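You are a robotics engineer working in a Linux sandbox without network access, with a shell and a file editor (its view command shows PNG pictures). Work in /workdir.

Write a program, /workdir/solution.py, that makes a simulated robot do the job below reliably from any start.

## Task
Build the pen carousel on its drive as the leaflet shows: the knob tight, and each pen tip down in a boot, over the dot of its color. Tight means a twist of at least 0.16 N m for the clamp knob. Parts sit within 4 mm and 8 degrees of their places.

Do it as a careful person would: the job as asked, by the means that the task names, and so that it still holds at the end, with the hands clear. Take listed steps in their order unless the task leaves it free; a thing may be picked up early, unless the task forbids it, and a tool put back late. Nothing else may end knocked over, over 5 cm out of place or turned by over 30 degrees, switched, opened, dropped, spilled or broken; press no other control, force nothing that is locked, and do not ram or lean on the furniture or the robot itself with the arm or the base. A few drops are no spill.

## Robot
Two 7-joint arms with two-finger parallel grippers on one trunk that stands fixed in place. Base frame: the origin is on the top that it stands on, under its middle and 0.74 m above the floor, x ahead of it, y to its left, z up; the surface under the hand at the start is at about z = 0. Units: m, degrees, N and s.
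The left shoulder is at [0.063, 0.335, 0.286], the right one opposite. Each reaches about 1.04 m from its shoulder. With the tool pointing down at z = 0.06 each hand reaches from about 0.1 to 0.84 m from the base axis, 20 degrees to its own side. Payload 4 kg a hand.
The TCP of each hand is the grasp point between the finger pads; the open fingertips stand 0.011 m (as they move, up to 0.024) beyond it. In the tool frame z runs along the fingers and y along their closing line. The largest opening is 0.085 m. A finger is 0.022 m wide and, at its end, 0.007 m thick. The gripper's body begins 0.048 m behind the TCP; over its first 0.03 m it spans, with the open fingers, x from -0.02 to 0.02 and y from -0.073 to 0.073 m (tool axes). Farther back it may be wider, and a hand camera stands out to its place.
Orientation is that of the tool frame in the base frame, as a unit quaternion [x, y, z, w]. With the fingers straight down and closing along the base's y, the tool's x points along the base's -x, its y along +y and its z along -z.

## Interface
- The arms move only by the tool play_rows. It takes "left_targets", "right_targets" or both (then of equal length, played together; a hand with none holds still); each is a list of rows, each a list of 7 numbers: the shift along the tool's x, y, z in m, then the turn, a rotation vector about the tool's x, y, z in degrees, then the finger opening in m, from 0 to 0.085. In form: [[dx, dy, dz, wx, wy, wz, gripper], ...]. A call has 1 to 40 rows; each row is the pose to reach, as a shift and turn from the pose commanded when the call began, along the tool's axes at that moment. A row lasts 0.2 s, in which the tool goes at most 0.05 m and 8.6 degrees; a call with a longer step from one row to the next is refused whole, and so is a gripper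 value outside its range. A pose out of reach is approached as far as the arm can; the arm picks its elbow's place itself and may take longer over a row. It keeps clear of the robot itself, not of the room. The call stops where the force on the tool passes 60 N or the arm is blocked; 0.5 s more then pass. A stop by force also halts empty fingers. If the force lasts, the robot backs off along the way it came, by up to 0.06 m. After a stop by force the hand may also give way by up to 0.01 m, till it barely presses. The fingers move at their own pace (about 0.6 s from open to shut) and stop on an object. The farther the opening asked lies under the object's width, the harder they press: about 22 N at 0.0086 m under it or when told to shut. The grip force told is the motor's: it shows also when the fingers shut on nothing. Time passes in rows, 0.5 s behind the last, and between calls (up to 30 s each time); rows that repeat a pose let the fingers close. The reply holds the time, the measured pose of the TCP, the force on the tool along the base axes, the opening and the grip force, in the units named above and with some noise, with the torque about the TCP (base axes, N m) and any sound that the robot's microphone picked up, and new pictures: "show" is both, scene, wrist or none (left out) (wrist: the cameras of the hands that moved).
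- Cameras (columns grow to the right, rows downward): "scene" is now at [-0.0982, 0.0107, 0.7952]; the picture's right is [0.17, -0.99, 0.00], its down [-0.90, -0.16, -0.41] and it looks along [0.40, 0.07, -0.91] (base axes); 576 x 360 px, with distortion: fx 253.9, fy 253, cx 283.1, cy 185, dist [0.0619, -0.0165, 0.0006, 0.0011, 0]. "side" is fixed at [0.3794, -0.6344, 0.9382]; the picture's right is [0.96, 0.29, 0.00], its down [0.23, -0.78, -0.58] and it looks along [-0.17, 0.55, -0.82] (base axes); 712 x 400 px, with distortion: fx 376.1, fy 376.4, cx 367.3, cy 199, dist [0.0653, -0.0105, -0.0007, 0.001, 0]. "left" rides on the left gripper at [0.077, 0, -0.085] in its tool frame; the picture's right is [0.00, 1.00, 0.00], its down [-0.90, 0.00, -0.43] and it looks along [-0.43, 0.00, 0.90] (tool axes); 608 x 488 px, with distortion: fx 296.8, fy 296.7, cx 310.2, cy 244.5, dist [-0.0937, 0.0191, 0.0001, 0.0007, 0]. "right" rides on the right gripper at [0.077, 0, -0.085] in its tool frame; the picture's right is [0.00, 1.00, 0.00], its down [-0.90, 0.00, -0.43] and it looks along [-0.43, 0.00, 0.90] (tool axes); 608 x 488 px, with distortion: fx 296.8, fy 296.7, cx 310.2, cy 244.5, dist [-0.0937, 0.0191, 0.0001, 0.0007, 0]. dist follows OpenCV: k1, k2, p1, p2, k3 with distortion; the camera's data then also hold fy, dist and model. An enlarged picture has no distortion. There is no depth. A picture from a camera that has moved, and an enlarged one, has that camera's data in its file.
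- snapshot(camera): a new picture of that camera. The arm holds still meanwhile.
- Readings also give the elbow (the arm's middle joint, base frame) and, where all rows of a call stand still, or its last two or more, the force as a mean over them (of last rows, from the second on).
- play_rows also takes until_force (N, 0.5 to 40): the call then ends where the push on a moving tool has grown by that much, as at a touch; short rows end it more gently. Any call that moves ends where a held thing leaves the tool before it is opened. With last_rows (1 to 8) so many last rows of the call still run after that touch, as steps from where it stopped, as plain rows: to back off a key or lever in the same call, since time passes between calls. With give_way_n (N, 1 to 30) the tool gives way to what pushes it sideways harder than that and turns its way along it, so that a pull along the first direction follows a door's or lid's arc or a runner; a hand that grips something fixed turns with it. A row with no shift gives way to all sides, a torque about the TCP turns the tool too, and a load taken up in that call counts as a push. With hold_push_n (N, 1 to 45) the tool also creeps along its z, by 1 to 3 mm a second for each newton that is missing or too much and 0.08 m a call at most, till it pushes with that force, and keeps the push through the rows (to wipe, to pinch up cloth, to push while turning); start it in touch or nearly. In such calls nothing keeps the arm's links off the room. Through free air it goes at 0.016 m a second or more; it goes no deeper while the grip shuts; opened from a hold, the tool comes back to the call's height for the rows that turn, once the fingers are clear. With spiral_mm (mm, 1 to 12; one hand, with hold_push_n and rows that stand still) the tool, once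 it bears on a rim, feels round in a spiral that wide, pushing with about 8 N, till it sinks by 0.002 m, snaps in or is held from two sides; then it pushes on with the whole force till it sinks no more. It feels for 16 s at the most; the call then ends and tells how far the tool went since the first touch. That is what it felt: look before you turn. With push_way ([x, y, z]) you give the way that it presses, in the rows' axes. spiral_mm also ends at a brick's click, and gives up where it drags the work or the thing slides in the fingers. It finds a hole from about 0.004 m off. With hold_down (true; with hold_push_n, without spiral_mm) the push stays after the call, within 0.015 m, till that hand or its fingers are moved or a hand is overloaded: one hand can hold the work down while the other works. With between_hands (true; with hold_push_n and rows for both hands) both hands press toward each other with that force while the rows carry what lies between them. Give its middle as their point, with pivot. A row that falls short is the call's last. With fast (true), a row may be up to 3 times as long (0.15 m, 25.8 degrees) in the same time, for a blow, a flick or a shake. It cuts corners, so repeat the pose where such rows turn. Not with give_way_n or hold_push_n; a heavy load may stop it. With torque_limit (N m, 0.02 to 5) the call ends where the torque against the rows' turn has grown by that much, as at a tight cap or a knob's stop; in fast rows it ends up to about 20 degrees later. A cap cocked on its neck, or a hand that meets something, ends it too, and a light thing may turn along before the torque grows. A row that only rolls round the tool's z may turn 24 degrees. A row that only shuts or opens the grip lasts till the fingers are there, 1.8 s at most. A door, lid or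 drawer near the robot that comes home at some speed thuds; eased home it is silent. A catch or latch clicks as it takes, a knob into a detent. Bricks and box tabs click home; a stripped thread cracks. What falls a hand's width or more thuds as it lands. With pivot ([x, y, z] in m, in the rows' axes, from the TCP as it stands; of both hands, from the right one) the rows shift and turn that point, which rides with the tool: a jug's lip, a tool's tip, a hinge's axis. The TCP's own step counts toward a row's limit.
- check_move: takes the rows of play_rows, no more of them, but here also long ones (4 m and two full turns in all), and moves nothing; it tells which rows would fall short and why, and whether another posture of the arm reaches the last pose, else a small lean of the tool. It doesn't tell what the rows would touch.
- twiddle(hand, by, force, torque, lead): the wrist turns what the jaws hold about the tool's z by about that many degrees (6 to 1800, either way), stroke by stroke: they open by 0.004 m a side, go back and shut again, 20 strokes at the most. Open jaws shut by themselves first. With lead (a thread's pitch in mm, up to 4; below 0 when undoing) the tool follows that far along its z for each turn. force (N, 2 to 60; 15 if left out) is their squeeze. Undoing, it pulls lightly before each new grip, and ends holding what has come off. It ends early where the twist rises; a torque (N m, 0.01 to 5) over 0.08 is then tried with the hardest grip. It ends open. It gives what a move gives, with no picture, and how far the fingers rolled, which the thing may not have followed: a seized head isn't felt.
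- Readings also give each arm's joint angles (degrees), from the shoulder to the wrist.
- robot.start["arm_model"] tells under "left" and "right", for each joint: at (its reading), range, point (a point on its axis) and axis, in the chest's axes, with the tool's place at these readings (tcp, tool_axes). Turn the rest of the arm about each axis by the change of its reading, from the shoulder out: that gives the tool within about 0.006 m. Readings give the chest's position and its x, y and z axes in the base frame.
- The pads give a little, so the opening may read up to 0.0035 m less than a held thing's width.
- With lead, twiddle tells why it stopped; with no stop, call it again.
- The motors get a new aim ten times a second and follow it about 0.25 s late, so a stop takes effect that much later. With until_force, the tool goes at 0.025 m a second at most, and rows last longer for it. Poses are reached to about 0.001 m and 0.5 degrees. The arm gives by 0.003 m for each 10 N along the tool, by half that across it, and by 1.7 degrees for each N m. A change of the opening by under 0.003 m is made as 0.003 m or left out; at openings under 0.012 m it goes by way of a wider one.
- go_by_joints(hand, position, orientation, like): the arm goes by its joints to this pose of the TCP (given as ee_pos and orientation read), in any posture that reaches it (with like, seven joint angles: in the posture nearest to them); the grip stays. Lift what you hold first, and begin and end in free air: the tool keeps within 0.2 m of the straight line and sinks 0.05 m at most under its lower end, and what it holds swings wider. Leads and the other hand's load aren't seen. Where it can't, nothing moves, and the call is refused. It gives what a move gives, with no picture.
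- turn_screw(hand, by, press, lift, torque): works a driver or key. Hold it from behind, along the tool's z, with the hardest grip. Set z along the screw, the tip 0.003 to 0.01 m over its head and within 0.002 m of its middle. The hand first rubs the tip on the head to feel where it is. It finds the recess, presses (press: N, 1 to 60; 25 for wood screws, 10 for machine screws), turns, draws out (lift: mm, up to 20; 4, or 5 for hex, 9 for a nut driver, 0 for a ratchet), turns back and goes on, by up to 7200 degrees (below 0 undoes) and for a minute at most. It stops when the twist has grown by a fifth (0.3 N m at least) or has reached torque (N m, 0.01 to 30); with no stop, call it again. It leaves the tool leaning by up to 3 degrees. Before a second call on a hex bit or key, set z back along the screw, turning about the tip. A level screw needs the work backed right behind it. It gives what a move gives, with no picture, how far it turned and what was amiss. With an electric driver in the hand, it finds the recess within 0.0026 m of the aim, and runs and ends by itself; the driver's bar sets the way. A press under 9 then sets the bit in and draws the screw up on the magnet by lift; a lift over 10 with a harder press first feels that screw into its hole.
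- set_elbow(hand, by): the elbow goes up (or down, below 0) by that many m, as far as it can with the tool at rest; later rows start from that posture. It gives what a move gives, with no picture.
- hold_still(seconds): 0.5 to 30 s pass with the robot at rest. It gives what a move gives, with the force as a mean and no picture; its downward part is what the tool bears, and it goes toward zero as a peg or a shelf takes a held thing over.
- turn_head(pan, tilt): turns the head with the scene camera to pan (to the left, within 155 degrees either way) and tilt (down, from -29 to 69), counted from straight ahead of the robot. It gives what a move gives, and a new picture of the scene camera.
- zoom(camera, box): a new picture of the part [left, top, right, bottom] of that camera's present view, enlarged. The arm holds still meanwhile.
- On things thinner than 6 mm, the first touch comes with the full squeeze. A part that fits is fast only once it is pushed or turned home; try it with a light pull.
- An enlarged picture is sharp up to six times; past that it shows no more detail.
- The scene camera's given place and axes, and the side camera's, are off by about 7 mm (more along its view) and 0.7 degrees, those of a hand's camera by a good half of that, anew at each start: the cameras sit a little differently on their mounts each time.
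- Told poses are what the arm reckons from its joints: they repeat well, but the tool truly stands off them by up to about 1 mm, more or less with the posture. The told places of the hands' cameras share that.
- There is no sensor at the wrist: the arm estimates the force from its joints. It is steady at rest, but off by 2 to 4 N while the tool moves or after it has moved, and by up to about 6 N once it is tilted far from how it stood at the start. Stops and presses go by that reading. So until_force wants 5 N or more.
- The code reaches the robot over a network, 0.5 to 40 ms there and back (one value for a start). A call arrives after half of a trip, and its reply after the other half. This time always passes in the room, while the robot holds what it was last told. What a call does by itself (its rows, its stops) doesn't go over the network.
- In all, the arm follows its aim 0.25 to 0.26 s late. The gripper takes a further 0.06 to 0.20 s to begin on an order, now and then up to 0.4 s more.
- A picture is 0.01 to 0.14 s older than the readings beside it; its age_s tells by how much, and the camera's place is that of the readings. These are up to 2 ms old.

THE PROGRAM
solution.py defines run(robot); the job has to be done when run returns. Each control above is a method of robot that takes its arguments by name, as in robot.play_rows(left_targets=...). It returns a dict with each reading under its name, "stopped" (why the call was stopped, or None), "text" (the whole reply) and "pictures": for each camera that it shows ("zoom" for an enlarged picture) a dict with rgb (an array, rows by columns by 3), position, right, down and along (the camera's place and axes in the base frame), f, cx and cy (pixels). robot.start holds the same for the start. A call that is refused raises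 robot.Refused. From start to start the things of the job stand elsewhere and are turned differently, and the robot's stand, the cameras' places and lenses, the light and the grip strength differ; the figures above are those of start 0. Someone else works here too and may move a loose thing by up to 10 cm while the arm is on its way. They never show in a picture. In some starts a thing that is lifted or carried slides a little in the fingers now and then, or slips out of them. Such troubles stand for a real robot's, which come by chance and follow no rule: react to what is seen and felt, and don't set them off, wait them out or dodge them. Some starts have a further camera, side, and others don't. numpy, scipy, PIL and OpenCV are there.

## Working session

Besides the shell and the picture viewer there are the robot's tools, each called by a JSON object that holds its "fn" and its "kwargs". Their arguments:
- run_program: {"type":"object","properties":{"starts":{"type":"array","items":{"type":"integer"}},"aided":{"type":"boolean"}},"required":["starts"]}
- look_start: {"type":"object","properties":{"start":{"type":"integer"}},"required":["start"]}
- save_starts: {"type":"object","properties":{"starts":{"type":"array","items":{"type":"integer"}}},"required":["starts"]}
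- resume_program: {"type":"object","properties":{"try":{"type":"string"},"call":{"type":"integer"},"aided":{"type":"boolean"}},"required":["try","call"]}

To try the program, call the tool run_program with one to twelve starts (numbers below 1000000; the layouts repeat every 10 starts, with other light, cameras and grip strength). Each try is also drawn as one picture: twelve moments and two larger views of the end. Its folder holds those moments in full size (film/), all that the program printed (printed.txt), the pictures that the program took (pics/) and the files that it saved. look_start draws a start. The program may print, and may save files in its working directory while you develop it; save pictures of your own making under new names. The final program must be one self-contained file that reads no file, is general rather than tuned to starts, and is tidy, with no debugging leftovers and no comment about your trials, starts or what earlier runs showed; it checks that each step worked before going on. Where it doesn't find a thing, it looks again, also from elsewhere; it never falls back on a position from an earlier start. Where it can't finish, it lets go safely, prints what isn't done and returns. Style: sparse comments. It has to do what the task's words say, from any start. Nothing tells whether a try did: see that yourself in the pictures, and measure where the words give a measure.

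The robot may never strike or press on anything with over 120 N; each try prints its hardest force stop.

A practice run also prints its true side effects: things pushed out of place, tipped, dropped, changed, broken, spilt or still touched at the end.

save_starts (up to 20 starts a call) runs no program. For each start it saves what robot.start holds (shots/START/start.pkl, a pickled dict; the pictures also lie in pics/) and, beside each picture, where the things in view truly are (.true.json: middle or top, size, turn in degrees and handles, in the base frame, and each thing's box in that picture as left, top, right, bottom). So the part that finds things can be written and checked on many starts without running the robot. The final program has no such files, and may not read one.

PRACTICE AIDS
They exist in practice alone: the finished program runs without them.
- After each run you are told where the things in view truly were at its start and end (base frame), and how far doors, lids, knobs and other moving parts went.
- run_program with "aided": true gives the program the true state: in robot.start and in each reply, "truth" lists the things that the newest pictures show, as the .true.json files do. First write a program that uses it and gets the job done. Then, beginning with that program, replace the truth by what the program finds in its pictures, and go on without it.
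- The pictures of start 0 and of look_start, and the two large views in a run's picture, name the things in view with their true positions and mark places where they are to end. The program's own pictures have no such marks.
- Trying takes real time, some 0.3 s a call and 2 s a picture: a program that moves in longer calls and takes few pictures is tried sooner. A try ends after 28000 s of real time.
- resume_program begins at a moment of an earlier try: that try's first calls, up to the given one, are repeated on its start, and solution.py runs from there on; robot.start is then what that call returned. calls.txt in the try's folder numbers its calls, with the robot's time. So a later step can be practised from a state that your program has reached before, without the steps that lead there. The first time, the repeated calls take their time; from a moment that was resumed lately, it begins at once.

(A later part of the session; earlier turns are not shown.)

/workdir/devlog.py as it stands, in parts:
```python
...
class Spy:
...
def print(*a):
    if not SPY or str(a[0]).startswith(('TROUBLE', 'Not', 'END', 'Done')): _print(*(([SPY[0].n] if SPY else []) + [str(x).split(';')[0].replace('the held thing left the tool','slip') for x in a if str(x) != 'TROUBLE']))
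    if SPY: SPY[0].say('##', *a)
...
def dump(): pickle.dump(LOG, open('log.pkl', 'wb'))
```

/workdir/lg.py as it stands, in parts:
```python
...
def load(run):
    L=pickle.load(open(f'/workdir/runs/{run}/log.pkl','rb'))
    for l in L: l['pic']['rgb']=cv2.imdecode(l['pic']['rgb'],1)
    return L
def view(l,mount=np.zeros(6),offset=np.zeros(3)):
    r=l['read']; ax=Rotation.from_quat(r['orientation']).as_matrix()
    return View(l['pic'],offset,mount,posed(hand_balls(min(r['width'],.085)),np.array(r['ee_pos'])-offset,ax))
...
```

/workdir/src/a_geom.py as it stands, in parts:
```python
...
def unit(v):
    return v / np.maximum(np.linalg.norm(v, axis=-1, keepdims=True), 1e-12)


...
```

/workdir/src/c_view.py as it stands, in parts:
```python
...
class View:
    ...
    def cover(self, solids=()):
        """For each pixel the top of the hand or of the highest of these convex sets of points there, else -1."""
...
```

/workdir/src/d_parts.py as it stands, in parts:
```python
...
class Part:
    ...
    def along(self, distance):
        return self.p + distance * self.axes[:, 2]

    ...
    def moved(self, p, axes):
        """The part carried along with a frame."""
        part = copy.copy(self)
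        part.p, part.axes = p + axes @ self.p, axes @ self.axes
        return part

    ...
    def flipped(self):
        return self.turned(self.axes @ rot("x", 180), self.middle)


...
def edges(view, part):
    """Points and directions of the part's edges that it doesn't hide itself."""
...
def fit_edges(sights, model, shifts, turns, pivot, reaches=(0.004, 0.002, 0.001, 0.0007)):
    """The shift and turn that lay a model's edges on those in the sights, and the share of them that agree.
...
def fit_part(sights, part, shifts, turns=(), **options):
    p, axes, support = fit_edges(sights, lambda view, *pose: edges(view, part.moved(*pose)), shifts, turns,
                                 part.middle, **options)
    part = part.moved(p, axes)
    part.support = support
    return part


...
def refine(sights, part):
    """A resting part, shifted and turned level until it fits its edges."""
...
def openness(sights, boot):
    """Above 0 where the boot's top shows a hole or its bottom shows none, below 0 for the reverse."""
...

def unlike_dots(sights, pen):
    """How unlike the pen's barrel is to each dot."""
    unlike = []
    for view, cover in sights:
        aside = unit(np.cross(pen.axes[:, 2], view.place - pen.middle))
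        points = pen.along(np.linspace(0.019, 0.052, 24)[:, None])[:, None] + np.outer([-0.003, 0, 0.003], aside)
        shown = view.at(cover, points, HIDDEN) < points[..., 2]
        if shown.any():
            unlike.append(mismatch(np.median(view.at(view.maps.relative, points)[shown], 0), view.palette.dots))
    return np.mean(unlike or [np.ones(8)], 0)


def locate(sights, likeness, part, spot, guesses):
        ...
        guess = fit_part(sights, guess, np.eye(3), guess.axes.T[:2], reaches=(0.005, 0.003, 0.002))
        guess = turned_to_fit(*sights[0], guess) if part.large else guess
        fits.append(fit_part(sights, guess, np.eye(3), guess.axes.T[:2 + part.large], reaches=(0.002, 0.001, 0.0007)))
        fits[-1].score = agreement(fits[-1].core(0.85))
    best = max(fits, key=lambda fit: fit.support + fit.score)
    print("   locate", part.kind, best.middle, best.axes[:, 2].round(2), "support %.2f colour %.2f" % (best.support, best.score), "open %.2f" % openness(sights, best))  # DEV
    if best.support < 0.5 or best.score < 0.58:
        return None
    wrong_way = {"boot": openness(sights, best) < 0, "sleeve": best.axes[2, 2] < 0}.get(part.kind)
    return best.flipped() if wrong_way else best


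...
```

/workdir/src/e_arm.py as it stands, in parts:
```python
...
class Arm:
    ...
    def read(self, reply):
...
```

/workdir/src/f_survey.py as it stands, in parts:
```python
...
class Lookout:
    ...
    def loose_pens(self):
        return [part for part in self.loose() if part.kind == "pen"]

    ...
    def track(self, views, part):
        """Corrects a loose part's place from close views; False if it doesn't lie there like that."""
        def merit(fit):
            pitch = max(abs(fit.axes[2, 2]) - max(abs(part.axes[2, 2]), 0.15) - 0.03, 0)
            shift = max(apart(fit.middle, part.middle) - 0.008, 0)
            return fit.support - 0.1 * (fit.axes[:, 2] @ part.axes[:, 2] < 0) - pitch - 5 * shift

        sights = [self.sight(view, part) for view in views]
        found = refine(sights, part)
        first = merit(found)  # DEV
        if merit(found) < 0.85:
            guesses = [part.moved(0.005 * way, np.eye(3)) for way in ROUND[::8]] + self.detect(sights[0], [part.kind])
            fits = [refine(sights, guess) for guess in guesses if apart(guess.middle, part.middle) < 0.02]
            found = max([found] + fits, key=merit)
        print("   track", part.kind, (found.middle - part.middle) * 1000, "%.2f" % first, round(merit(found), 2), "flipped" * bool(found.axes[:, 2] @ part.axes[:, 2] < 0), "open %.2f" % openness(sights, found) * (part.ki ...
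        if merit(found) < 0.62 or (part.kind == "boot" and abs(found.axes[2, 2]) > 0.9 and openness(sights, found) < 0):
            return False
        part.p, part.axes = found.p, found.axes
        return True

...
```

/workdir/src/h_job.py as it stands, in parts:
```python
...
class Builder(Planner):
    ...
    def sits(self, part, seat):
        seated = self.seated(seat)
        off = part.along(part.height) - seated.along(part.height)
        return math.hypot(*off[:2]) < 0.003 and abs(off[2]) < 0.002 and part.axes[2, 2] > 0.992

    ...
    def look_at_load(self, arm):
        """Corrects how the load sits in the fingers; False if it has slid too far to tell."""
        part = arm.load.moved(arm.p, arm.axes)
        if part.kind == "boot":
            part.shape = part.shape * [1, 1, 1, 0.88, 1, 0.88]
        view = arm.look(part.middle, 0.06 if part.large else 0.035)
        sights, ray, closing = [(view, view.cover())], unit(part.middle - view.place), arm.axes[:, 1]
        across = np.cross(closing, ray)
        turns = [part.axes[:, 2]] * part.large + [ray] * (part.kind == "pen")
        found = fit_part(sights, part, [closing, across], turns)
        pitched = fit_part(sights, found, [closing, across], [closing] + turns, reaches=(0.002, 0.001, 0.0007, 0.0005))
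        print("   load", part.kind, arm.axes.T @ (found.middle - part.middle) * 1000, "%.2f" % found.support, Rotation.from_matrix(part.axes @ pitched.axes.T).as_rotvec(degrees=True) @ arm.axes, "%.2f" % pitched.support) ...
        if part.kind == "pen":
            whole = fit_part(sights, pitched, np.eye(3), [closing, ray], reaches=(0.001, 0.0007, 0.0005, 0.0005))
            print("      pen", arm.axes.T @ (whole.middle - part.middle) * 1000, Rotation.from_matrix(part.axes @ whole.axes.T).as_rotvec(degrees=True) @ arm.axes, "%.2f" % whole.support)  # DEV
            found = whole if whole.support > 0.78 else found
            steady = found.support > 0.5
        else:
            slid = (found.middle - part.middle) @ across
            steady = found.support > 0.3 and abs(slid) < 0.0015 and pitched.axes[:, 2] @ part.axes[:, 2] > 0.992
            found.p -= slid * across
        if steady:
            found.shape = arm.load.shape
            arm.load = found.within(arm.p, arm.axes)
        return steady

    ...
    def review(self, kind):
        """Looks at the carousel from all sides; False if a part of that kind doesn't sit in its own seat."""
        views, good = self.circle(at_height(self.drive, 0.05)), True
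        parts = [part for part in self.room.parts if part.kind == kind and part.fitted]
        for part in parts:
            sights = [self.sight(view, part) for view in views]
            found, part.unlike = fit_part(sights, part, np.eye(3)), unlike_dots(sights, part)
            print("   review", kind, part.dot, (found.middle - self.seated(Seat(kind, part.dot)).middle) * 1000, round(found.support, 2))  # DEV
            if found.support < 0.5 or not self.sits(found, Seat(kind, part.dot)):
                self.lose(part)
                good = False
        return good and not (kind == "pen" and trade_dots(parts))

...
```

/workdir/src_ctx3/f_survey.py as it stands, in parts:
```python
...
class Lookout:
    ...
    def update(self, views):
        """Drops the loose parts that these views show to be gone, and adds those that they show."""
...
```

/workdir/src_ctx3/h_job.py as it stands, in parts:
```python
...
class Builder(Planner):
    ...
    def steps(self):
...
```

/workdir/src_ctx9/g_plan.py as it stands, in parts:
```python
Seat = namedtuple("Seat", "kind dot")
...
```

```bash
cd /workdir && cat src/e_arm.py && cat q31.py && cat q28.py && cat t7.py && cat mk.sh final.sh t3.py
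```

```text
class Trouble(Exception):
    """A step that didn't work and has to be tried anew."""


class Arm:
    def __init__(self, robot, name, room):
        self.robot, self.name, self.room = robot, name, room
        self.kinematics = Kinematics(robot.start["arm_model"][name], np.array(robot.start["chest position"]))
        self.shoulder = self.kinematics.shoulder
        self.side = np.sign(self.shoulder[1])
        self.other = self.load = self.palette = None
        self.mount, self.offset, self.failed, self.trail = np.zeros(6), np.zeros(3), [], deque(maxlen=16)
        self.read(robot.start)
        self.aim, self.at_rest = (self.p, self.axes), self.bulk()
        self.opening = min(self.width, 0.085)

    def read(self, reply):
        self.p = reply[self.name + "_ee_pos"] - self.offset
        self.axes = Rotation.from_quat(reply[self.name + "_orientation"]).as_matrix()
        self.q = np.array(reply[self.name + "_joint angles"], float)
        self.trail.append(self.q)
        self.width, self.squeeze = reply[self.name + "_width"], reply[self.name + "_finger_force"]
        self.stopped = reply.get("stopped")
        if self.stopped or "approached as far as" in reply.get("text", ""):
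            self.aim = self.p, self.axes

    def link_balls(self, q):
        """The forearm's balls, then the upper arm's."""
        elbow, wrist, _, _ = self.kinematics.forward(q)
        points = [wrist + t * (elbow - wrist) for t in (0, 0.25, 0.5, 0.75, 1)]
        points += [elbow + t * (self.shoulder - elbow) for t in (0.25, 0.5, 0.75)]
        radii = np.broadcast_to([0.065, 0.055, 0.055, 0.055, 0.07, 0.06, 0.06, 0.06], wrist.shape[:-1] + (8,))
        return np.concatenate([np.stack(points, -2), radii[..., None]], -1)

    def bulk(self):
        hand = np.vstack([hand_balls(0.085)[-13:], [0, 0, 0, 0.06]])
        return np.vstack([self.link_balls(self.q), posed(hand, self.p, self.axes)])

    def arm_gaps(self, q):
        """Distance of the links and the gripper's body from the room and from the other arm at rest."""
        rest = self.other.at_rest
        _, _, p, axes = self.kinematics.forward(q)
        links = self.link_balls(q)
        balls = np.concatenate([links, posed(np.vstack([hand_balls(0.04)[-7:], [0, 0, -0.03, 0.07]]), p, axes)], -2)
        between = np.linalg.norm(balls[..., None, :3] - rest[:, :3], axis=-1) - balls[..., 3:] - rest[:, 3]
        return np.concatenate([self.room.gaps(links[..., :6, :]), between.min(-1) - 0.01, links[..., :1, 2] - 0.09], -1)

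    def posture(self, p, axes):
        """For each path (poses along the last axis) the best joint angles, and their merit: below 0 if none will do."""
        swivels = np.array([0.0, -20, 20, -40, 40, -60, 60]).reshape((-1,) + (1,) * (p.ndim - 1))
        q, room = self.kinematics.inverse(p + 0 * swivels[..., None], axes, swivels)
        ease = ((room - [8, 6, 8, 1, 8, 5, 10]) / [20, 15, 20, 6, 20, 10, 25]).min(-1)
        ease = np.minimum(ease, np.minimum(np.abs(q[..., 5]) - 4, q[..., 3] - 25) / 12)
        smooth = np.abs(np.diff(q, axis=-2, prepend=q[..., :1, :])).max(-1) < 40
        merit = np.where(smooth, np.minimum(ease, 1), -1).min(-1)
        able = merit > 0
        merit[able] = np.minimum(merit[able], self.arm_gaps(q[able]).min((-1, -2)) / 0.03)
        merit = np.where(merit > 0, merit * (1 - np.abs(swivels[..., 0]) / 200), -1)
        best = merit.argmax(0)[None]
        return np.take_along_axis(q, best[..., None, None], 0)[0], merit.max(0)

    def all_gaps(self, q):
        _, _, p, axes = self.kinematics.forward(q)
        balls = hand_balls(max(self.width, self.opening))
        balls = posed(balls if self.load is None else np.vstack([balls, self.load.balls()]), p, axes)
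        return np.hstack([np.minimum(self.room.gaps(balls), balls[..., 2] - balls[..., 3]), self.arm_gaps(q)])

    def passable(self, start, end, margin):
        """Whether turning all joints evenly from start to end is free, and tame enough for go_by_joints."""
        q = np.linspace(start, end, int(np.abs(end - start).max() / 3) + 8)
        p = self.kinematics.forward(q)[2]
        way = p[-1] - p[0]
        along = np.clip((p - p[0]) @ way / (way @ way + 1e-9), 0, 1)
        astray = np.linalg.norm(p - p[0] - along[:, None] * way, axis=1).max()
        if astray > 0.17 or p[:, 2].min() < min(p[0, 2], p[-1, 2]) - 0.035:
            return False
        gaps = self.all_gaps(q)
        at_ends = np.minimum(gaps[0], gaps[-1])
        return bool((gaps >= np.minimum(at_ends - 0.3 * np.abs(at_ends) - 0.001, margin)).all())

    def waypoints(self, goal):
        """Postures over both ends, between them, and in the open in front of the shoulder."""
        _, _, ends, frames = self.kinematics.forward(np.array([self.q, goal]))
        turn = Rotation.from_matrix(frames[0].T @ frames[1]).as_rotvec()
        poses = [(ends[0] + t * (ends[1] - ends[0]) + rise * UP, frames[0] @ Rotation.from_rotvec(t * turn).as_matrix())
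                 for t in (0, 0.25, 0.5, 0.75, 1) for rise in (0.025, 0.06, 0.15)]
        poses += [(at_height(self.shoulder, z) + out * heading(way), tool_axes(way + spin))
                  for out, z in ((0.33, 0.3), (0.36, 0.17))
                  for way in self.side * np.array([-60, -30, 0]) for spin in range(-150, 151, 50)]
        q, merit = self.posture(*(np.array(column)[:, None] for column in zip(*poses)))
        return q[merit > 0, 0]

    def detours(self, goal, count):
        """Postures strewn round the direct way."""
        chance = np.random.default_rng(0)
        along = np.clip(chance.uniform(-0.2, 1.2, (count, 1)), 0, 1)
        q = self.q + along * (goal - self.q) + chance.normal(0, 15, (count, 7))
        low, high = self.kinematics.range.T
        return q[((q > low + 5) & (q < high - 5)).all(1) & (self.kinematics.forward(q)[3][:, 2, 2] < -0.3)]

    def travel(self, p, axes, goal):
        """Goes by the joints to a pose with the posture goal, over waypoints where needed; False if there is no way."""
        for strewn, margin in ((0, 0.02), (400, 0.02), (400, 0.007)):
            stops = np.vstack([self.waypoints(goal), self.trail, self.detours(goal, strewn)])
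            stops = stops[self.all_gaps(stops).min(1) > 0.6 * margin][:140]
            if self.follow_route(np.vstack([self.q, goal, stops]), (p, axes), margin):
                return True
        return False

    def lengths(self, nodes):
        """The length of the way between any two postures; a high way counts more with a load, which could fall far."""
        steps = nodes - nodes[:, None]
        turn = np.abs(steps).max(-1)
        if self.load is not None:
            heights = self.kinematics.forward(nodes[:, None] + np.multiply.outer([0.2, 0.5, 0.8], steps))[2][..., 2]
            turn *= 1 + 25 * np.maximum(heights - 0.17, 0).mean(0)
        return turn + 25

    def follow_route(self, nodes, end, margin):
        """Takes the shortest free route from the first posture to the second; False if there is none."""
        cost, alike = self.lengths(nodes), np.abs(nodes - nodes[:, None]).max(-1) < 15
        here, checked, refusals = 0, set(), np.zeros(len(nodes))
        while here != 1:
            route = [here]
            following = dijkstra(cost, indices=1, directed=False, return_predecessors=True)[1]
            while route[-1] != 1:
                route.append(following[route[-1]])
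                if route[-1] < 0:
                    return False
            legs = [leg for leg in zip(route, route[1:]) if leg not in checked]
            barred = next((leg for leg in legs if not self.passable(*nodes[list(leg)], margin)), None)
            checked.update(legs[:legs.index(barred)] if barred else legs)
            stop = route[1]
            if barred:
                cost[barred] = cost[barred[::-1]] = 0
            elif self.swing(*(end if stop == 1 else self.kinematics.forward(nodes[stop])[2:]), nodes[stop]):
                here = stop
            else:
                refusals += alike[stop]
                refused = np.outer(alike[here] | (refusals[stop] > 2), alike[stop])
                cost[refused | refused.T] = 0
        return True

    def swing(self, p, axes, like):
        self.aim, before = (p, axes), self.aim
        try:
            self.read(self.robot.go_by_joints(hand=self.name, position=(p + self.offset).tolist(), like=like.tolist(),
                                              orientation=Rotation.from_matrix(axes).as_quat().tolist()))
        except self.robot.Refused:
            self.aim = before
            return False
        if self.stopped:
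            raise Trouble(self.stopped)
        return True

    def go_to(self, p, axes, bonus=0.0):
        """Travels to the handiest of these poses; False if none can be reached."""
        p = np.broadcast_to(p, axes.shape[:-1])
        q, merit = self.posture(p[:, None], axes[:, None])
        free = (merit > 0) & (self.room.gaps(posed(hand_balls(self.opening), p, axes)).min(-1) > 0.01)
        order = np.argsort(np.abs(q[:, 0] - self.q).max(-1) / 300 - merit - bonus)
        return any(self.travel(p[i], axes[i], q[i, 0]) for i in order[free[order]][:3])

    def reach(self, plan, shift, posture):
        """Travels to a plan's pose, shifted."""
        if not self.travel(plan.p + shift, plan.axes, posture):
            self.shun(plan)
            raise Trouble("the %s arm has no free way" % self.name)

    def move(self, p, axes=None, step=0.045, opening=None, **options):
        """A straight move; returns why it stopped, or None."""
        start, frame = self.aim
        axes = frame if axes is None else axes
        self.opening = self.opening if opening is None else opening
        whole = np.r_[frame.T @ (p - start), Rotation.from_matrix(frame.T @ axes).as_rotvec(degrees=True)]
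        count = math.ceil(max(np.linalg.norm(whole[:3]) / step, np.linalg.norm(whole[3:]) / 8, 1))
        rows = [[*(whole * k).tolist(), float(self.opening)] for k in np.linspace(0, 1, min(count, 40) + 1)[1:]]
        self.aim = np.array(p), axes
        self.read(self.robot.play_rows(**{self.name + "_targets": rows}, **options))
        return self.stopped

    def lower(self, p):
        """Feels its way down to p; gives how far above it the tool ended."""
        self.move(p, step=0.005, until_force=10)
        return self.p[2] - p[2]

    def feel_in(self, p):
        """From a touch on a hole's rim, feels its way in; gives how far above p the tool ended."""
        self.move(self.p)
        self.move(self.aim[0], hold_push_n=6, spiral_mm=3, push_way=(self.axes.T @ -UP).tolist())
        return self.p[2] - p[2]

    def twist(self, torque):
        """Screws on what lies between the fingers; gives the torque that stopped it, or 0."""
        reply = self.robot.twiddle(hand=self.name, by=900, force=15, torque=torque, lead=1)
        self.read(reply)
        self.aim = self.p, self.axes
        slipping = re.search(r"at about ([\d.]+) N m", reply["text"])
        return float(slipping[1]) if slipping else torque * ("rose to the torque" in (self.stopped or ""))

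    def shun(self, plan):
        self.failed.append(plan)

    def check_load(self):
        if self.stopped or self.squeeze < 2:
            raise Trouble(self.stopped or "the %s slipped out" % self.load.kind)

    def grip(self, opening):
        return self.move(self.aim[0], opening=opening)

    def zoom(self, box):
        picture = self.robot.zoom(camera=self.name, box=[int(round(v)) for v in box])["pictures"]["zoom"]
        return View(picture, self.offset, self.mount, posed(hand_balls(self.width), self.p, self.axes), self.palette)

    def look(self, target, radius):
        """An enlarged picture of a ball of that radius."""
        lens = self.robot.start["pictures"][self.name]
        size = np.array(lens["rgb"].shape[1::-1])
        sight = LENS_AXES @ (self.axes.T @ (target - self.p) - LENS) - self.mount[:3]
        ahead = max(sight[2], 0.03)
        middle = np.array([lens["cx"], lens["cy"]]) + lens["f"] * sight[:2] / ahead
        half = size / size[1] * np.clip(lens["f"] * radius / ahead, size[1] / 12, size[1] / 2)
        middle = np.clip(middle, half, size - half)
        return self.zoom([*(middle - half), *(middle + half)])
from q28 import *
from q30 import seated
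from q25 import ends
def nib(sight,pen,lim=.0135,reaches=(.002,.001)):
    points,ways=edges(sight[0],pen); k=(points-pen.p)@pen.axes[:,2]<lim
    n=int((sight[0].at(sight[1],points[k][None],HIDDEN)[0]<points[k,2]+.0015).sum()) if k.any() else 0
    return fit_edges([sight],lambda _,p,axes:(points[k]+p,ways[k]),sight[0].across(pen.p),[],pen.p,reaches)[2],n
both=lambda S,pen:[[nib(s,g) for g in (pen,pen.flipped())] for s in S]
if __name__=='__main__':
  R=[]
  if sys.argv[1]=='a':
    F={r[0]:r[2] for r in pickle.load(open('v/mat_fits.pkl','rb'))}
    for a in pickle.load(open('v/pens_mat.pkl','rb')):
        if tag(a) not in F: continue
        v=V(a); f=sorted(F[tag(a)],key=lambda f:-f[2]); S=[(v,v.cover())]
        R.append(('mat',tag(a),a['dot'],both(S,Part('pen',*f[0][:2])),f[0][2]-f[1][2])); R.append(('matflip',tag(a),a['dot'],[b[::-1] for b in both(S,Part('pen',*f[1][:2]))],f[0][2]-f[1][2]))
    for a in pickle.load(open('v/pens_seat.pkl','rb')):
        v,pen,S=seated(a); f=fit_part(S,pen,v.across(pen.middle),reaches=(.003,.0015,.0007)); R.append(('seat',tag(a),a['dot'],both(S,f),f.support))
    for a in pickle.load(open('v/pens_hand.pkl','rb')):
        if a['mid'][2]>.012 or abs(a['tilt'])<25: continue
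        v,part,p,axes=in_hand(a); S=[(v,v.cover())]; f=fit(S,part,axes)
        if f.support<.78 and a['tilt']>0: f=max([f]+[fit(S,pitched(part,p,axes,d),axes) for d in (-12,12,-24,24)],key=lambda f:f.support)
        R.append(('hand',tag(a),a['dot'],both(S,f),f.support))
  else:
    import os
    for run in [r[5:] for a in '022 027 028 030 031'.split() for r in sorted(glob.glob(f'runs/{a}_*')) if os.path.exists(r+'/log.pkl')]:
        e=ends(run)
        if not e: continue
        W,pens,rest=e
        for p in pens:
            S=[(v,v.cover([s for o in pens+rest if o is not p for s in o.solids()])) for v in W]; f=fit_part(S,p,np.eye(3)); R.append(('review',run[1:3]+'.'+run[9:],p.dot,both(S,f),f.support))
  pickle.dump(R,open(f'v/nib_{sys.argv[1]}.pkl','wb'))
from q27 import *
def in_hand(a):
    v=V(a); t=a['tilt']; az=bearing(Rotation.from_quat(a['frame']).as_matrix()[:,0]); ax=tool_axes(az,-t)
    way=az+180*(t>0); pen=Part('pen',np.zeros(3),lying(way)).turned(lying(way),a['mid'])
    load=pen.within(a['grip']-a['cal'][1],ax); load.p[1]-=load.along(.044)[1]
    p,axes=pose(a['log'],a['cal'][1]); return v,load.moved(p,axes),p,axes
def fit(S,part,axes):
    v=S[0][0]; ray,closing=unit(part.middle-v.place),axes[:,1]; across=np.cross(closing,ray)
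    f=fit_part(S,part,[closing,across],[ray])
    f=fit_part(S,f,[closing,across],[closing,ray],reaches=(.002,.001,.0007,.0005))
    return fit_part(S,f,np.eye(3),[closing,ray],reaches=(.001,.0007,.0005,.0005))
def pitched(part,p,axes,deg):
    c=part.along(.047); R=Rotation.from_rotvec(axes[:,1]*deg,degrees=True).as_matrix(); return part.moved(c-R@c,R)
if __name__=='__main__':
    R=[]
    for a in pickle.load(open('v/pens_hand.pkl','rb')):
        if a['mid'][2]>.012 or abs(a['tilt'])<25: continue
        v,part,p,axes=in_hand(a); S=[(v,v.cover())]
        F=[fit(S,pitched(part,p,axes,d),axes) for d in (0,-12,12,-24,24)]; G=fit(S,part.flipped(),axes)
        ang=lambda f:round(float(np.degrees(np.cross(part.axes[:,2],f.axes[:,2])@axes[:,1])))
        b=max(F,key=lambda f:f.support)
        R.append((tag(a),a['dot'],a['tilt'],round(F[0].support,2),ang(F[0]),round(b.support,2),ang(b),round(float(np.linalg.norm(b.p-F[0].p))*1e3,1),round(G.support,2)))
    pickle.dump(R,open('v/hand_fits.pkl','wb')); print(len(R),np.percentile([r[3]-r[8] for r in R],[1,5,25,50]))
    print('tag dot tilt sup ang best ang dtip flipped'); print(*sorted(R,key=lambda r:r[5]-r[8])[:16],sep='\n'); print(); print(*sorted(R,key=lambda r:r[3]-r[5])[:14],sep='\n')
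final_run = run
def hard_spot(job,arm,rng):
    r=job.room; load=arm.load; tilts=np.arange(-60,61); rise=(tool_axes(0,tilts)@load.axes[:,2])[:,2]
    tilt=tilts[rise.argmax() if load.kind!='pen' else (np.abs(rise)+np.abs(tilts)/300).argmin()]
    hand=hand_balls(arm.width+.004)
    for _ in range(4000):
        c=at_height(job.drive,0)+[0,.1 if load.kind in('boot','wheel') else -.155,0]+.3*np.sqrt(rng.uniform())*heading(rng.uniform(0,360))
        rad=0 if load.kind=='pen' else load.radius-.008
        if c[0]<0 or r.free_radius(c)<.04+rad or min(outside(b,c) for b in r.posts)<.04+rad: continue
        near=min(outside(b,c) for b in (r.rack,r.fixtures[0]))-rad
        if near<.012 or not (near<.035 or min(outside(b,c) for b in r.posts)<.11+rad or r.free_radius(c)<.06+rad or min(apart(c,q.middle)-q.radius for q in r.parts)<.028+rad): continue
        f=tool_axes([rng.uniform(0,360)],tilt)
        height=max(0.0007-(np.vstack(load.solids())@f[0,2]).min(),(1.25*hand[:,3]-hand[:,:3]@f[0,2]).max())
        p=(c-f@load.middle)*[1,1,0]+height*UP; laid=load.moved(p[0],f[0])
        if r.gaps(laid.balls()).min()<.003: continue
        cost,q=job.rate(arm,p,f,arm.width+.006,CARRY)
        if cost[0]<3.5: return Plan(cost[0],arm,laid,p[0],f[0],q[0],arm.width,arm.width+.006)
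def scramble(job,rng):
    for arm in job.arms: job.park(arm)
    job.survey(); job.add_pen_steps(); nudger=job.plan_nudge; job.plan_nudge=lambda *a:None
    parts=job.loose_pens()+[p for p in job.loose() if p.kind=='boot'][:3]+[p for p in job.loose() if p.kind not in('pen','boot') and rng.uniform()<.5]
    job.laying=lambda arm,*a:hard_spot(job,arm,rng)
    def tidy():
        job.free_hand()
        while job.lost: job.find(*job.lost[0]); del job.lost[0]
    for part in sorted(parts,key=lambda p:p.p[1]):
        try:
            tidy(); plan=job.plan_for(part,None,job.arms)
            if not plan or plan.cost>3 or part not in job.room.parts: continue
            plan=job.approach(plan,None); job.take(plan); job.set_down(plan.arm,None)
        except Trouble as e: print('scramble',e)
    for pen in job.loose_pens():
        try:
            tidy(); r=job.room
            for side in rng.permutation([90,-90,180]):
                way=heading(bearing(pen.axes[:,2])+side)
                n=next((n for n in range(40) if r.gaps(pen.moved(n*.001*way,np.eye(3)).balls(),[pen]).min()<.001 or min(outside(b,pen.along(.0275)+n*.001*way) for b in r.posts)<.035),0)
                job.plan_nudge=lambda pen,arms:job.plan_stroke(pen,pen,heading(bearing(pen.axes[:,2])+side),n*.001,arms)
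                plan=n>4 and pen in r.parts and job.plan_nudge(pen,job.arms)
                if plan:
                    plan=job.approach(plan,None)
                    if plan.stroke is not None: job.nudge(plan)
                    break
        except Trouble as e: print('scramble',e)
    job.withdraw()
def run(robot):
    robot = Spy(robot)
    try:
        job=Builder(robot); scramble(job,np.random.default_rng(int(robot.start['pictures']['scene']['rgb'].sum())))
        print('END scramble',len(LOG)); robot.start.update({k:v for k,v in robot.last.items() if k!='pictures'}); del job
        final_run(robot)
    finally: dump()
#!/bin/sh
cat src/*.py devlog.py ${1:-t3.py} > solution.py && python -m py_compile solution.py
#!/bin/sh
cat src/*.py | grep -v '# DEV$' > solution.py && python -m py_compile solution.py && wc solution.py
final_run = run
def run(robot):
    robot = Spy(robot)
    try: final_run(robot)
    finally: dump()
```

```bash
cd /workdir && cat q27.py q30.py && python3 -c "
import pickle,numpy as np
R=pickle.load(open('v/hand_fits.pkl','rb'))
for sgn in (1,-1):
    A=[r for r in R if r[2]*sgn>0]; print('tilt sign',sgn,len(A),'own',np.percentile([r[3] for r in A],[0,1,5,25,50]),'best',np.percentile([r[5] for r in A],[0,1,5,25,50]),'flip',np.percentile([r[8] for r in A],[50,75,95,99,100]))
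    print(*[r for r in A if r[3]<.78],sep='\n')
F=pickle.load(open('v/mat_fits.pkl','rb')); print(F[0][0],len(F),len(F[0]))
"
```

```text
from lg import *
def V(a):
    l=dict(a['log']); l['pic']=dict(l['pic'],rgb=cv2.imdecode(l['pic']['rgb'],1)); return view(l,*a['cal'])
def tag(a): return '%s.%s:%d'%(a['run'][1:3],a['run'][9:],a['i'])
def on_mat(a):
    v=V(a); way=bearing(Rotation.from_quat(a['frame']).as_matrix()[:,0]); S=[(v,v.cover())]
    pen=Part('pen',np.zeros(3),lying(way)).turned(lying(way),a['mid'])
    return v,S,[refine(S,g) for g in (pen,pen.flipped())]
if __name__=='__main__':
    R=[]
    for a in pickle.load(open('v/pens_mat.pkl','rb')):
        if a['mid'][2]>.012: continue
        v,S,F=on_mat(a); R.append((tag(a),a['dot'],[(f.p,f.axes,f.support) for f in F]))
    pickle.dump(R,open('v/mat_fits.pkl','wb'))
    M=sorted((round(abs(r[2][0][2]-r[2][1][2]),2),round(max(r[2][0][2],r[2][1][2]),2),r[0],r[1]) for r in R)
    print(len(M),np.percentile([m[0] for m in M],[1,5,25,50])); print(*M[:16],sep='\n')
from q27 import *
def seated(a):
    v=V(a); d=a['drive']; at=lambda k:d[:3]+.042*heading(d[3]+a['play']+45*k)
    pen=Part('pen',at_height(at(a['dot']),.042),np.eye(3),a['dot'])
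    rest=[Part('guide',at_height(d,.07),rot('z',d[3]+a['play'])),Part('knob',at_height(d,.09),np.eye(3))]+[Part('boot',at_height(at(k),.0335),np.eye(3)) for k in range(8)]
    return v,pen,[(v,v.cover([s for o in rest for s in o.solids()]))]
if __name__=='__main__':
    R=[]
    for a in pickle.load(open('v/pens_seat.pkl','rb')):
        v,pen,S=seated(a); F=[fit_part(S,g,v.across(pen.middle),reaches=(.003,.0015,.0007)).support for g in (pen,pen.flipped())]
        R.append((round(F[0]-F[1],2),round(F[0],2),tag(a),a['dot'],int(a['tilt'])))
    for s in (1,-1):
        Q=sorted(r for r in R if r[4]*s>0); print(len(Q),np.percentile([r[0] for r in Q],[5,50]),Q[:10])
tilt sign 1 325 own [0.43  0.53  0.674 0.82  0.87 ] best [0.58 0.67 0.74 0.83 0.87] flip [0.66   0.72   0.78   0.8852 0.94  ]
('22.80:135', 2, 57.0, 0.66, 2, 0.73, -10, 6.2, 0.61)
('22.80:140', 4, 45.0, 0.74, -5, 0.74, -5, 0.0, 0.56)
('22.89:94', 0, 45.0, 0.71, 0, 0.93, -7, 5.1, 0.69)
('27.84:106', 4, 45.0, 0.74, -5, 0.74, -5, 0.0, 0.64)
('27.92:88', 1, 57.0, 0.75, -3, 0.82, -8, 2.6, 0.55)
('27.92:117', 2, 57.0, 0.5, -1, 0.58, -9, 8.0, 0.41)
('27.92:122', 4, 57.0, 0.77, -2, 0.77, -2, 0.0, 0.45)
('27.95:119', 5, 57.0, 0.48, 4, 0.81, -9, 12.9, 0.44)
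('27.96:124', 4, 45.0, 0.73, 0, 0.83, -7, 4.9, 0.65)
('27.97:139', 1, 45.0, 0.75, -7, 0.84, -8, 2.9, 0.65)
('27.97:165', 4, 57.0, 0.69, -10, 0.69, -10, 0.0, 0.27)
('27.97:170', 2, 45.0, 0.73, 4, 0.73, -6, 5.2, 0.45)
('27.98:79', 6, 57.0, 0.77, 4, 0.77, 4, 0.0, 0.61)
('27.98:117', 4, 57.0, 0.73, -7, 0.73, -7, 0.0, 0.55)
('27.98:119', 4, 57.0, 0.7, -2, 0.7, -2, 0.0, 0.54)
('27.99:72', 7, 57.0, 0.75, 3, 0.75, 3, 0.0, 0.59)
('28.104:86', 6, 45.0, 0.54, 7, 0.76, -8, 12.9, 0.51)
('28.104:88', 6, 45.0, 0.77, -9, 0.77, -9, 0.0, 0.58)
('28.104:91', 6, 45.0, 0.77, -7, 0.78, -8, 4.3, 0.66)
('28.105:105', 4, 57.0, 0.65, 4, 0.65, 4, 0.0, 0.5)
('28.106:96', 6, 57.0, 0.73, -1, 0.82, -10, 9.4, 0.6)
('28.110:85', 1, 57.0, 0.77, -6, 0.81, -9, 0.7, 0.48)
('28.119:95', 7, 57.0, 0.67, -3, 0.67, -3, 0.0, 0.48)
('28.119:143', 4, 57.0, 0.75, 3, 0.75, 3, 0.0, 0.55)
('30.24:120', 6, 45.0, 0.75, -4, 0.85, -8, 4.0, 0.63)
('30.27:152', 4, 57.0, 0.61, -4, 0.74, -14, 3.2, 0.47)
('30.39:128', 1, 57.0, 0.58, -4, 0.88, -9, 1.4, 0.73)
('31.120:114', 3, 35.0, 0.43, -1, 0.83, -24, 20.7, 0.44)
('31.120:121', 2, 45.0, 0.77, 1, 0.77, 1, 0.0, 0.6)
('31.121:116', 4, 57.0, 0.74, 3, 0.74, 3, 0.0, 0.62)
('31.125:90', 0, 35.0, 0.53, -7, 0.85, -20, 13.6, 0.44)
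('31.125:105', 7, 35.0, 0.63, 1, 0.89, -15, 9.5, 0.62)
('31.125:121', 4, 35.0, 0.57, 5, 0.85, -16, 21.0, 0.53)
('31.125:140', 3, 57.0, 0.66, 2, 0.72, 7, 7.1, 0.94)
('31.125:142', 3, 57.0, 0.61, 0, 0.71, 22, 15.5, 0.92)
('31.125:145', 3, 57.0, 0.57, 2, 0.67, 13, 8.2, 0.78)
('31.125:147', 3, 57.0, 0.53, -3, 0.66, 11, 6.8, 0.89)
('31.125:149', 3, 57.0, 0.59, 8, 0.69, 22, 8.6, 0.92)
('31.126:92', 6, 57.0, 0.7, -3, 0.7, -3, 0.0, 0.54)
('31.126:111', 4, 45.0, 0.76, -6, 0.77, -6, 0.0, 0.55)
tilt sign -1 83 own [0.29  0.454 0.54  0.72  0.82 ] best [0.6    0.6082 0.693  0.81   0.85  ] flip [0.75  0.8   0.879 0.91  0.91 ]
('22.80:116', 6, -45.0, 0.75, -1, 0.78, 11, 10.1, 0.59)
('22.89:86', 1, -35.0, 0.73, 2, 0.77, 20, 15.7, 0.62)
('27.84:87', 7, -35.0, 0.75, 1, 0.75, 1, 0.0, 0.75)
('27.92:81', 7, -35.0, 0.62, 0, 0.66, 23, 20.5, 0.65)
('27.92:83', 7, -35.0, 0.53, 2, 0.81, 14, 10.7, 0.74)
('27.93:75', 0, -45.0, 0.72, 1, 0.78, -11, 10.6, 0.86)
('27.95:85', 7, -35.0, 0.75, 3, 0.75, 3, 0.0, 0.78)
('27.98:94', 7, -45.0, 0.49, 1, 0.72, 13, 11.7, 0.79)
('28.105:88', 7, -35.0, 0.54, 0, 0.85, 15, 14.3, 0.69)
('28.109:114', 0, -45.0, 0.63, 2, 0.81, 12, 6.7, 0.75)
('28.109:116', 0, -45.0, 0.62, 1, 0.81, 13, 11.8, 0.84)
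('28.110:92', 7, -45.0, 0.52, 1, 0.6, 6, 5.1, 0.91)
('28.110:94', 7, -45.0, 0.62, 1, 0.78, 14, 10.2, 0.78)
('28.110:104', 6, -45.0, 0.54, 5, 0.88, 10, 3.5, 0.74)
('30.22:266', 2, -45.0, 0.75, 5, 0.78, 16, 9.2, 0.71)
('30.22:268', 2, -45.0, 0.61, 1, 0.67, 14, 11.7, 0.82)
('30.24:150', 1, -45.0, 0.61, 1, 0.82, 12, 7.0, 0.41)
('30.24:158', 2, -35.0, 0.56, 1, 0.61, 12, 13.1, 0.75)
('30.24:163', 4, -35.0, 0.72, 2, 0.81, 9, 7.5, 0.66)
('30.27:132', 0, -45.0, 0.72, 4, 0.86, 10, 8.1, 0.72)
('30.27:144', 7, -35.0, 0.67, -1, 0.94, 14, 16.0, 0.82)
('30.27:168', 2, -45.0, 0.29, -2, 0.69, 8, 6.6, 0.67)
('30.36:133', 7, -35.0, 0.75, 2, 0.83, 10, 6.7, 0.75)
('30.39:139', 6, -35.0, 0.54, 3, 0.84, 11, 7.4, 0.62)
('31.121:92', 0, -45.0, 0.67, 2, 0.79, 14, 10.3, 0.8)
('31.124:124', 2, -45.0, 0.63, -1, 0.72, 8, 8.8, 0.62)
('31.127:92', 7, -35.0, 0.58, 1, 0.82, 13, 9.9, 0.7)
('31.127:94', 7, -35.0, 0.58, -2, 0.84, 12, 13.9, 0.76)
22.80:73 737 3
```

```bash
cd /workdir && cat tr.sh; ls runs | tail -3; grep -h "track pen" runs/0{22,27,28,30,31}_*/trace.txt | wc -l; grep  "track pen.*flipped" runs/0{22,27,28,30,31}_*/trace.txt | cut -c1-150; python3 -c "
import pickle,numpy as np
R=pickle.load(open('v/nib_b.pkl','rb'))
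v=lambda b:sum((s[0][0]-.7)*(s[0][0]>0)-(s[1][0]-.7)*(s[1][0]>0) for s in b)
print(sorted((round(v(r[3]),2),r[1],r[2]) for r in R)[:8],len(R))
R=pickle.load(open('v/nib_a.pkl','rb'))
M=[r for r in R if r[0]=='mat']; print(sorted((round(r[4],2),round(v(r[3]),2),r[1]) for r in M)[:20]); print(sorted((round(v(r[3]),2),round(r[4],2),r[1]) for r in M)[:20])
"
```

```text
#!/bin/bash
# tr.sh RUN from to : trace lines of these calls
awk -v a=$2 -v b=$3 '/^[0-9]+ /{n=$1} n>=a && n<=b' runs/$1/trace.txt | sed -e 's/; the commanded pose is now the measured one//' -e "s/{'until_force': 10}/UF/" -e 's/  */ /g' | cut -c1-${4:-230}
031_start125
031_start126
031_start127
1137
runs/030_start20/trace.txt:##    track pen [ 0.0047 -0.0666  0.    ] 0.76 0.8 flipped 
runs/030_start25/trace.txt:##    track pen [-3.6002 -0.5307  0.    ] 0.50 0.76 flipped 
runs/030_start27/trace.txt:##    track pen [2.022  1.4044 0.    ] 0.52 0.84 flipped 
runs/030_start39/trace.txt:##    track pen [-1.9625  0.0322 -0.0082] 0.68 0.82 flipped 
[(-0.39, '30.25', 1), (-0.32, '31.125', 3), (0.38, '27.95', 1), (0.38, '30.22', 0), (0.45, '28.108', 2), (0.47, '27.91', 4), (0.47, '30.22', 4), (0.49, '31.120', 2)] 320
[(0.0, -0.0, '31.127:99'), (0.01, -0.0, '30.22:263'), (0.01, 0.06, '30.20:161'), (0.01, 0.08, '28.109:140'), (0.01, 0.35, '28.117:111'), (0.02, 0.2, '30.39:155'), (0.03, -0.04, '28.108:87'), (0.04, -0.22, '30.27:120'), (0.04, 0.12, '31.121:85'), (0.04, 0.16, '31.122:88'), (0.04, 0.26, '31.124:123'), (0.05, -0.58, '28.117:134'), (0.05, -0.09, '27.97:137'), (0.05, 0.26, '28.105:87'), (0.06, 0.11, '28.107:103'), (0.06, 0.16, '30.25:117'), (0.06, 0.26, '30.36:136'), (0.07, 0.13, '30.20:135'), (0.07, 0.14, '30.25:151'), (0.07, 0.19, '31.127:91')]
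[(-0.59, 0.13, '30.24:143'), (-0.58, 0.05, '28.117:134'), (-0.27, 0.1, '31.125:113'), (-0.25, 0.18, '30.27:131'), (-0.23, 0.17, '31.121:91'), (-0.22, 0.04, '30.27:120'), (-0.21, 0.11, '30.24:149'), (-0.17, 0.16, '22.80:115'), (-0.13, 0.09, '27.97:134'), (-0.12, 0.15, '28.110:103'), (-0.11, 0.14, '30.25:134'), (-0.09, 0.05, '27.97:137'), (-0.09, 0.08, '27.97:135'), (-0.05, 0.09, '30.27:167'), (-0.04, 0.03, '28.108:87'), (-0.03, 0.08, '27.97:136'), (-0.03, 0.24, '28.110:91'), (-0.02, 0.09, '28.109:113'), (-0.0, 0.0, '31.127:99'), (-0.0, 0.01, '30.22:263')]
```

```bash
cd /workdir && cp -r src src_ctx10 && python3 - <<'E'
import re
def sub(f,a,b):
    s=open(f).read(); assert s.count(a)==1,(f,a,s.count(a)); open(f,'w').write(s.replace(a,b))
sub('src/d_parts.py','''def unlike_dots(sights, pen):''','''def pointedness(sights, pen):
    """Above 0 where the pen's nib shows at its own end or none at the other, below 0 for the reverse."""
    votes = 0.0
    for sight, (sign, guess) in itertools.product(sights, ((1, pen), (-1, pen.flipped()))):
        points, ways = edges(sight[0], guess)
        nib = (points - guess.p) @ guess.axes[:, 2] < 0.0135
        support = fit_edges([sight], lambda _, p, axes: (points[nib] + p, ways[nib]), sight[0].across(guess.p), [],
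                            guess.p, (0.002, 0.001))[2]
        votes += sign * (support - 0.7) * (support > 0)
    return votes


def wrong_way(sights, part):
    """Whether a part's ends are in truth the other way round."""
    if part.kind in ("pen", "boot"):
        return (pointedness if part.kind == "pen" else openness)(sights, part) < 0
    return part.kind == "sleeve" and part.axes[2, 2] < 0


def fit_held_pen(sights, pen, closing):
    """A pen between the fingers; one seen from the side may also have swung in them, or point the other way."""
    def fits(guess):
        shifted = fit_part(sights, guess, shifts, [ray])
        pitched = fit_part(sights, shifted, shifts, [closing, ray], reaches=(0.002, 0.001, 0.0007, 0.0005))
        return shifted, fit_part(sights, pitched, np.eye(3), [closing, ray], reaches=(0.001, 0.0007, 0.0005, 0.0005))

    ray, pinch = unit(pen.middle - sights[0][0].place), pen.along(0.047)
    shifts = [closing, np.cross(closing, ray)]
    shifted, best = fits(pen)
    if best.support < 0.78 and abs(ray @ pen.axes[:, 2]) < 0.6:
        swings = Rotation.from_rotvec(np.outer([-12, 12, -24, 24], closing), degrees=True).as_matrix()
        guesses = [pen.moved(pinch - swing @ pinch, swing) for swing in swings] + [pen.flipped()]
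        best = max((fits(guess)[1] for guess in guesses), key=lambda fit: fit.support)
    return best if best.support > 0.78 else shifted


def unlike_dots(sights, pen):''')
sub('src/d_parts.py','''    wrong_way = {"boot": openness(sights, best) < 0, "sleeve": best.axes[2, 2] < 0}.get(part.kind)
    return best.flipped() if wrong_way else best''','''    return best.flipped() if wrong_way(sights, best) else best''')
sub('src/f_survey.py','''fit.support - 0.1 * (fit.axes[:, 2] @ part.axes[:, 2] < 0)''','''fit.support - 0.03 * (fit.axes[:, 2] @ part.axes[:, 2] < 0)''')
sub('src/f_survey.py','''            found = max([found] + fits, key=merit)
''','''            found = max([found] + fits, key=merit)
        if part.kind == "pen":
            found = max(found, refine(sights, found.flipped()), key=merit)
''')
s=open('src/h_job.py').read()
a=s.index('        sights, ray, closing = [(view, view.cover())]'); b=s.index('        if steady:\n')
s=s[:a]+'''        sights, closing = [(view, view.cover())], arm.axes[:, 1]
        if part.kind == "pen":
            found = fit_held_pen(sights, part, closing)
            steady = found.support > 0.5
        else:
            across, spin = np.cross(closing, unit(part.middle - view.place)), [part.axes[:, 2]] * part.large
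            found = fit_part(sights, part, [closing, across], spin)
            tipped = fit_part(sights, found, [closing, across], [closing] + spin, reaches=(0.002, 0.001, 0.0007, 0.0005))
            slid = (found.middle - part.middle) @ across
            steady = found.support > 0.3 and abs(slid) < 0.0015 and tipped.axes[:, 2] @ part.axes[:, 2] > 0.992
            found.p -= slid * across
        print("   load", part.kind, arm.axes.T @ (found.middle - part.middle) * 1000, "%.2f" % found.support, Rotation.from_matrix(part.axes @ found.axes.T).as_rotvec(degrees=True) @ arm.axes, steady)  # DEV
'''+s[b:]
open('src/h_job.py','w').write(s)
sub('src/h_job.py','''            if found.support < 0.5 or not self.sits(found, Seat(kind, part.dot)):
''','''            upside_down = kind == "pen" and wrong_way(sights, found)
            print("   nib %.2f" % pointedness(sights, found)) if kind == "pen" else 0  # DEV
            if found.support < 0.5 or upside_down or not self.sits(found, Seat(kind, part.dot)):
''')
E
head -20 src/a_geom.py; awk 'length>120 && !/# DEV$/ {print FILENAME": "FNR}' src/*.py; cat lg.py | head -40; cat devlog.py
```

```text
import contextlib
import copy
import functools
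import itertools
import math
import re
from collections import Counter, deque, namedtuple

import cv2
import numpy as np
from scipy import ndimage
from scipy.optimize import least_squares, linear_sum_assignment
from scipy.sparse.csgraph import dijkstra
from scipy.spatial.transform import Rotation

UP = np.array([0.0, 0.0, 1.0])


def rot(axis, degrees):
    """Rotation matrices about one axis; degrees may be an array."""
src/h_job.py: 182
import pickle,glob,time,sys
from mont import mont
exec(''.join(open(f).read() for f in sorted(glob.glob('/workdir/src/*.py'))))
np.set_printoptions(precision=4,suppress=True,linewidth=200)
def load(run):
    L=pickle.load(open(f'/workdir/runs/{run}/log.pkl','rb'))
    for l in L: l['pic']['rgb']=cv2.imdecode(l['pic']['rgb'],1)
    return L
def view(l,mount=np.zeros(6),offset=np.zeros(3)):
    r=l['read']; ax=Rotation.from_quat(r['orientation']).as_matrix()
    return View(l['pic'],offset,mount,posed(hand_balls(min(r['width'],.085)),np.array(r['ee_pos'])-offset,ax))
def bgr(x,g=1.0): 
    x=x['pic']['rgb'] if isinstance(x,dict) else x.rgb if hasattr(x,'rgb') else x
    return np.ascontiguousarray((255*(np.clip(x,0,255)/255.)**g).astype(np.uint8)[:,:,::-1])
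import re
def cals(run):
    out={}; first=None
    for l in open(f'/workdir/runs/{run}/trace.txt'):
        if l.startswith('## cal '):
            a=[np.array(x.split(),float) for x in re.findall(r'\[([^\]]*)\]',l)]
            first=a[0] if first is None else first
            out[l.split()[2]]=(a[1],a[0][:3]-first[:3])
    return out,first
def tagged(run,tag):
    T=open(f'/workdir/runs/{run}/trace.txt').read().split('\n'); out=[]; last=None; take=None
    for l in T:
        if re.match(r'\d+ zoom',l): last=int(l.split('#')[-1])
        if l.startswith('## take'): take=l.split()
        if l.startswith('##') and l[2:].split()[0]==tag: out.append((last,take,l))
    return out
def pose(l,offset=0):
    r=l['read']; return np.array(r['ee_pos'])-offset,Rotation.from_quat(r['orientation']).as_matrix()
def draw(im,v,part,col=(0,255,255)):
    for u in v.pixel(edges(v,part)[0]): cv2.circle(im,tuple(np.round(u).astype(int).tolist()),1,col,-1)
    return im


# ---- development only
import pickle, time as _time
np.set_printoptions(precision=4, suppress=True, linewidth=200)
LOG = []
class Spy:
    def __init__(s, robot):
        s.r = robot; s.Refused = robot.Refused; s.start = dict(robot.start); s.n = 0; s.t = s.start.get('clock', 0); s.last = s.start
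        if 'arm_model' not in s.start or 'left' not in s.start.get('pictures', {}) or 'right' not in s.start.get('pictures', {}):
            z = pickle.load(open('/workdir/shots/0/start.pkl', 'rb'))
            s.start['arm_model'] = z['arm_model']; s.start['pictures'] = z['pictures']
        SPY.append(s); s.f = open('trace.txt', 'w'); s.truth = s.start.get('truth')
    def say(s, *a):
        _print(*a, file=s.f); s.f.flush()
    def __getattr__(s, name):
        def call(**kw):
            try: o = getattr(s.r, name)(**kw)
            except s.Refused as e:
                s.say('   REFUSED', name, {k: np.round(v, 3) for k, v in kw.items() if k in ('position', 'like')}, e); raise
            s.n += 1
            h = kw.get('hand') or kw.get('camera') or ('left' if 'left_targets' in kw else 'right')
            if o.get('truth'): s.truth = o['truth']
            if name in ('zoom', 'snapshot'):
                pic = dict(o['pictures'].get('zoom') or o['pictures'][h])
                pic['rgb'] = cv2.imencode('.png', pic['rgb'])[1]
                LOG.append(dict(n=s.n, hand=h, pic=pic, truth=o.get('truth'), read={k[len(h) + 1:]: v for k, v in s.last.items() if k.startswith(h)}))
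                s.say(s.n, name, h[0], kw.get('box'), '#', len(LOG) - 1)
            else:
                s.last = o; dt = o['clock'] - s.t; s.t = o['clock']
                opt = {k: v for k, v in kw.items() if k not in ('hand', 'left_targets', 'right_targets', 'position', 'orientation', 'like')}
                rows = kw.get(h + '_targets')
                s.say(s.n, name[:4], h[0], '%.0f+%.1f' % (s.t, dt), np.array(o[h + '_ee_pos']), 'q', np.round(o[h + '_joint angles']).astype(int), 'F', o[h + '_ft_force'], 'w', o[h + '_width'], o[h + '_finger_force'],
                      (len(rows), np.round(np.array(rows[-1])[[0, 1, 2, 6]] * 1000, 1).tolist()) if rows else '', opt or '', o['stopped'] or '',
                      *[l for l in o['text'].split('\n') if l and not l.startswith(('clock', 'left_', 'right_', 'chest', 'head', 'stopped')) and 'joints allow' not in l])
            return o
        return call
_print = print
def print(*a):
    if not SPY or str(a[0]).startswith(('TROUBLE', 'Not', 'END', 'Done')): _print(*(([SPY[0].n] if SPY else []) + [str(x).split(';')[0].replace('the held thing left the tool','slip') for x in a if str(x) != 'TROUBLE']))
    if SPY: SPY[0].say('##', *a)
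SPY = []
def dump(): pickle.dump(LOG, open('log.pkl', 'wb'))
```

```bash
cd /workdir && python3 - <<'E'
s=open('src/h_job.py').read()
s=s.replace('''            tipped = fit_part(sights, found, [closing, across], [closing] + spin, reaches=(0.002, 0.001, 0.0007, 0.0005))
''','''            tipped = fit_part(sights, found, [closing, across], [closing] + spin,
                              reaches=(0.002, 0.001, 0.0007, 0.0005))
''')
open('src/h_job.py','w').write(s)
E
cat > t8.py <<'E'
final_run = run
def run(robot):
    global fit_held_pen
    robot = Spy(robot); rng=np.random.default_rng(int(robot.start['pictures']['scene']['rgb'].sum()))
    full,half,turned=set(),set(),set()
    add,track,held,confirm,take=Builder.add_pen_steps,Builder.track,fit_held_pen,Builder.confirm,Builder.take
    def flip(p): f=p.flipped(); p.p,p.axes=f.p,f.axes
    def add2(s):
        add(s); a,b=[rng.permutation([t.dot for t in st]) for st in s.steps[-2:]]
        full.update([a[0],b[0]]); half.add(b[1]); print('END cheat',full,half)
        for p in s.loose_pens():
            if p.dot in full|half: flip(p); turned.add(id(p))
    def track2(s,views,part):
        c=id(part) in turned and part.kind=='pen' and part.dot in full|half
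        if c: flip(part)
        ok=track(s,views,part)
        if c: flip(part)
        return ok
    def take2(s,plan):
        if plan.part.kind=='pen': half.discard(plan.part.dot)
        take(s,plan)
    def held2(sights,pen,closing):
        return held(sights,pen.flipped(),closing).flipped() if pen.dot in full else held(sights,pen,closing)
    def confirm2(s,arm,part):
        if part.kind=='pen': full.discard(part.dot)
        confirm(s,arm,part)
    Builder.add_pen_steps,Builder.track,fit_held_pen,Builder.confirm,Builder.take=add2,track2,held2,confirm2,take2
    try: final_run(robot)
    finally: dump()
E
./mk.sh t8.py
```

```text
(no output)
```

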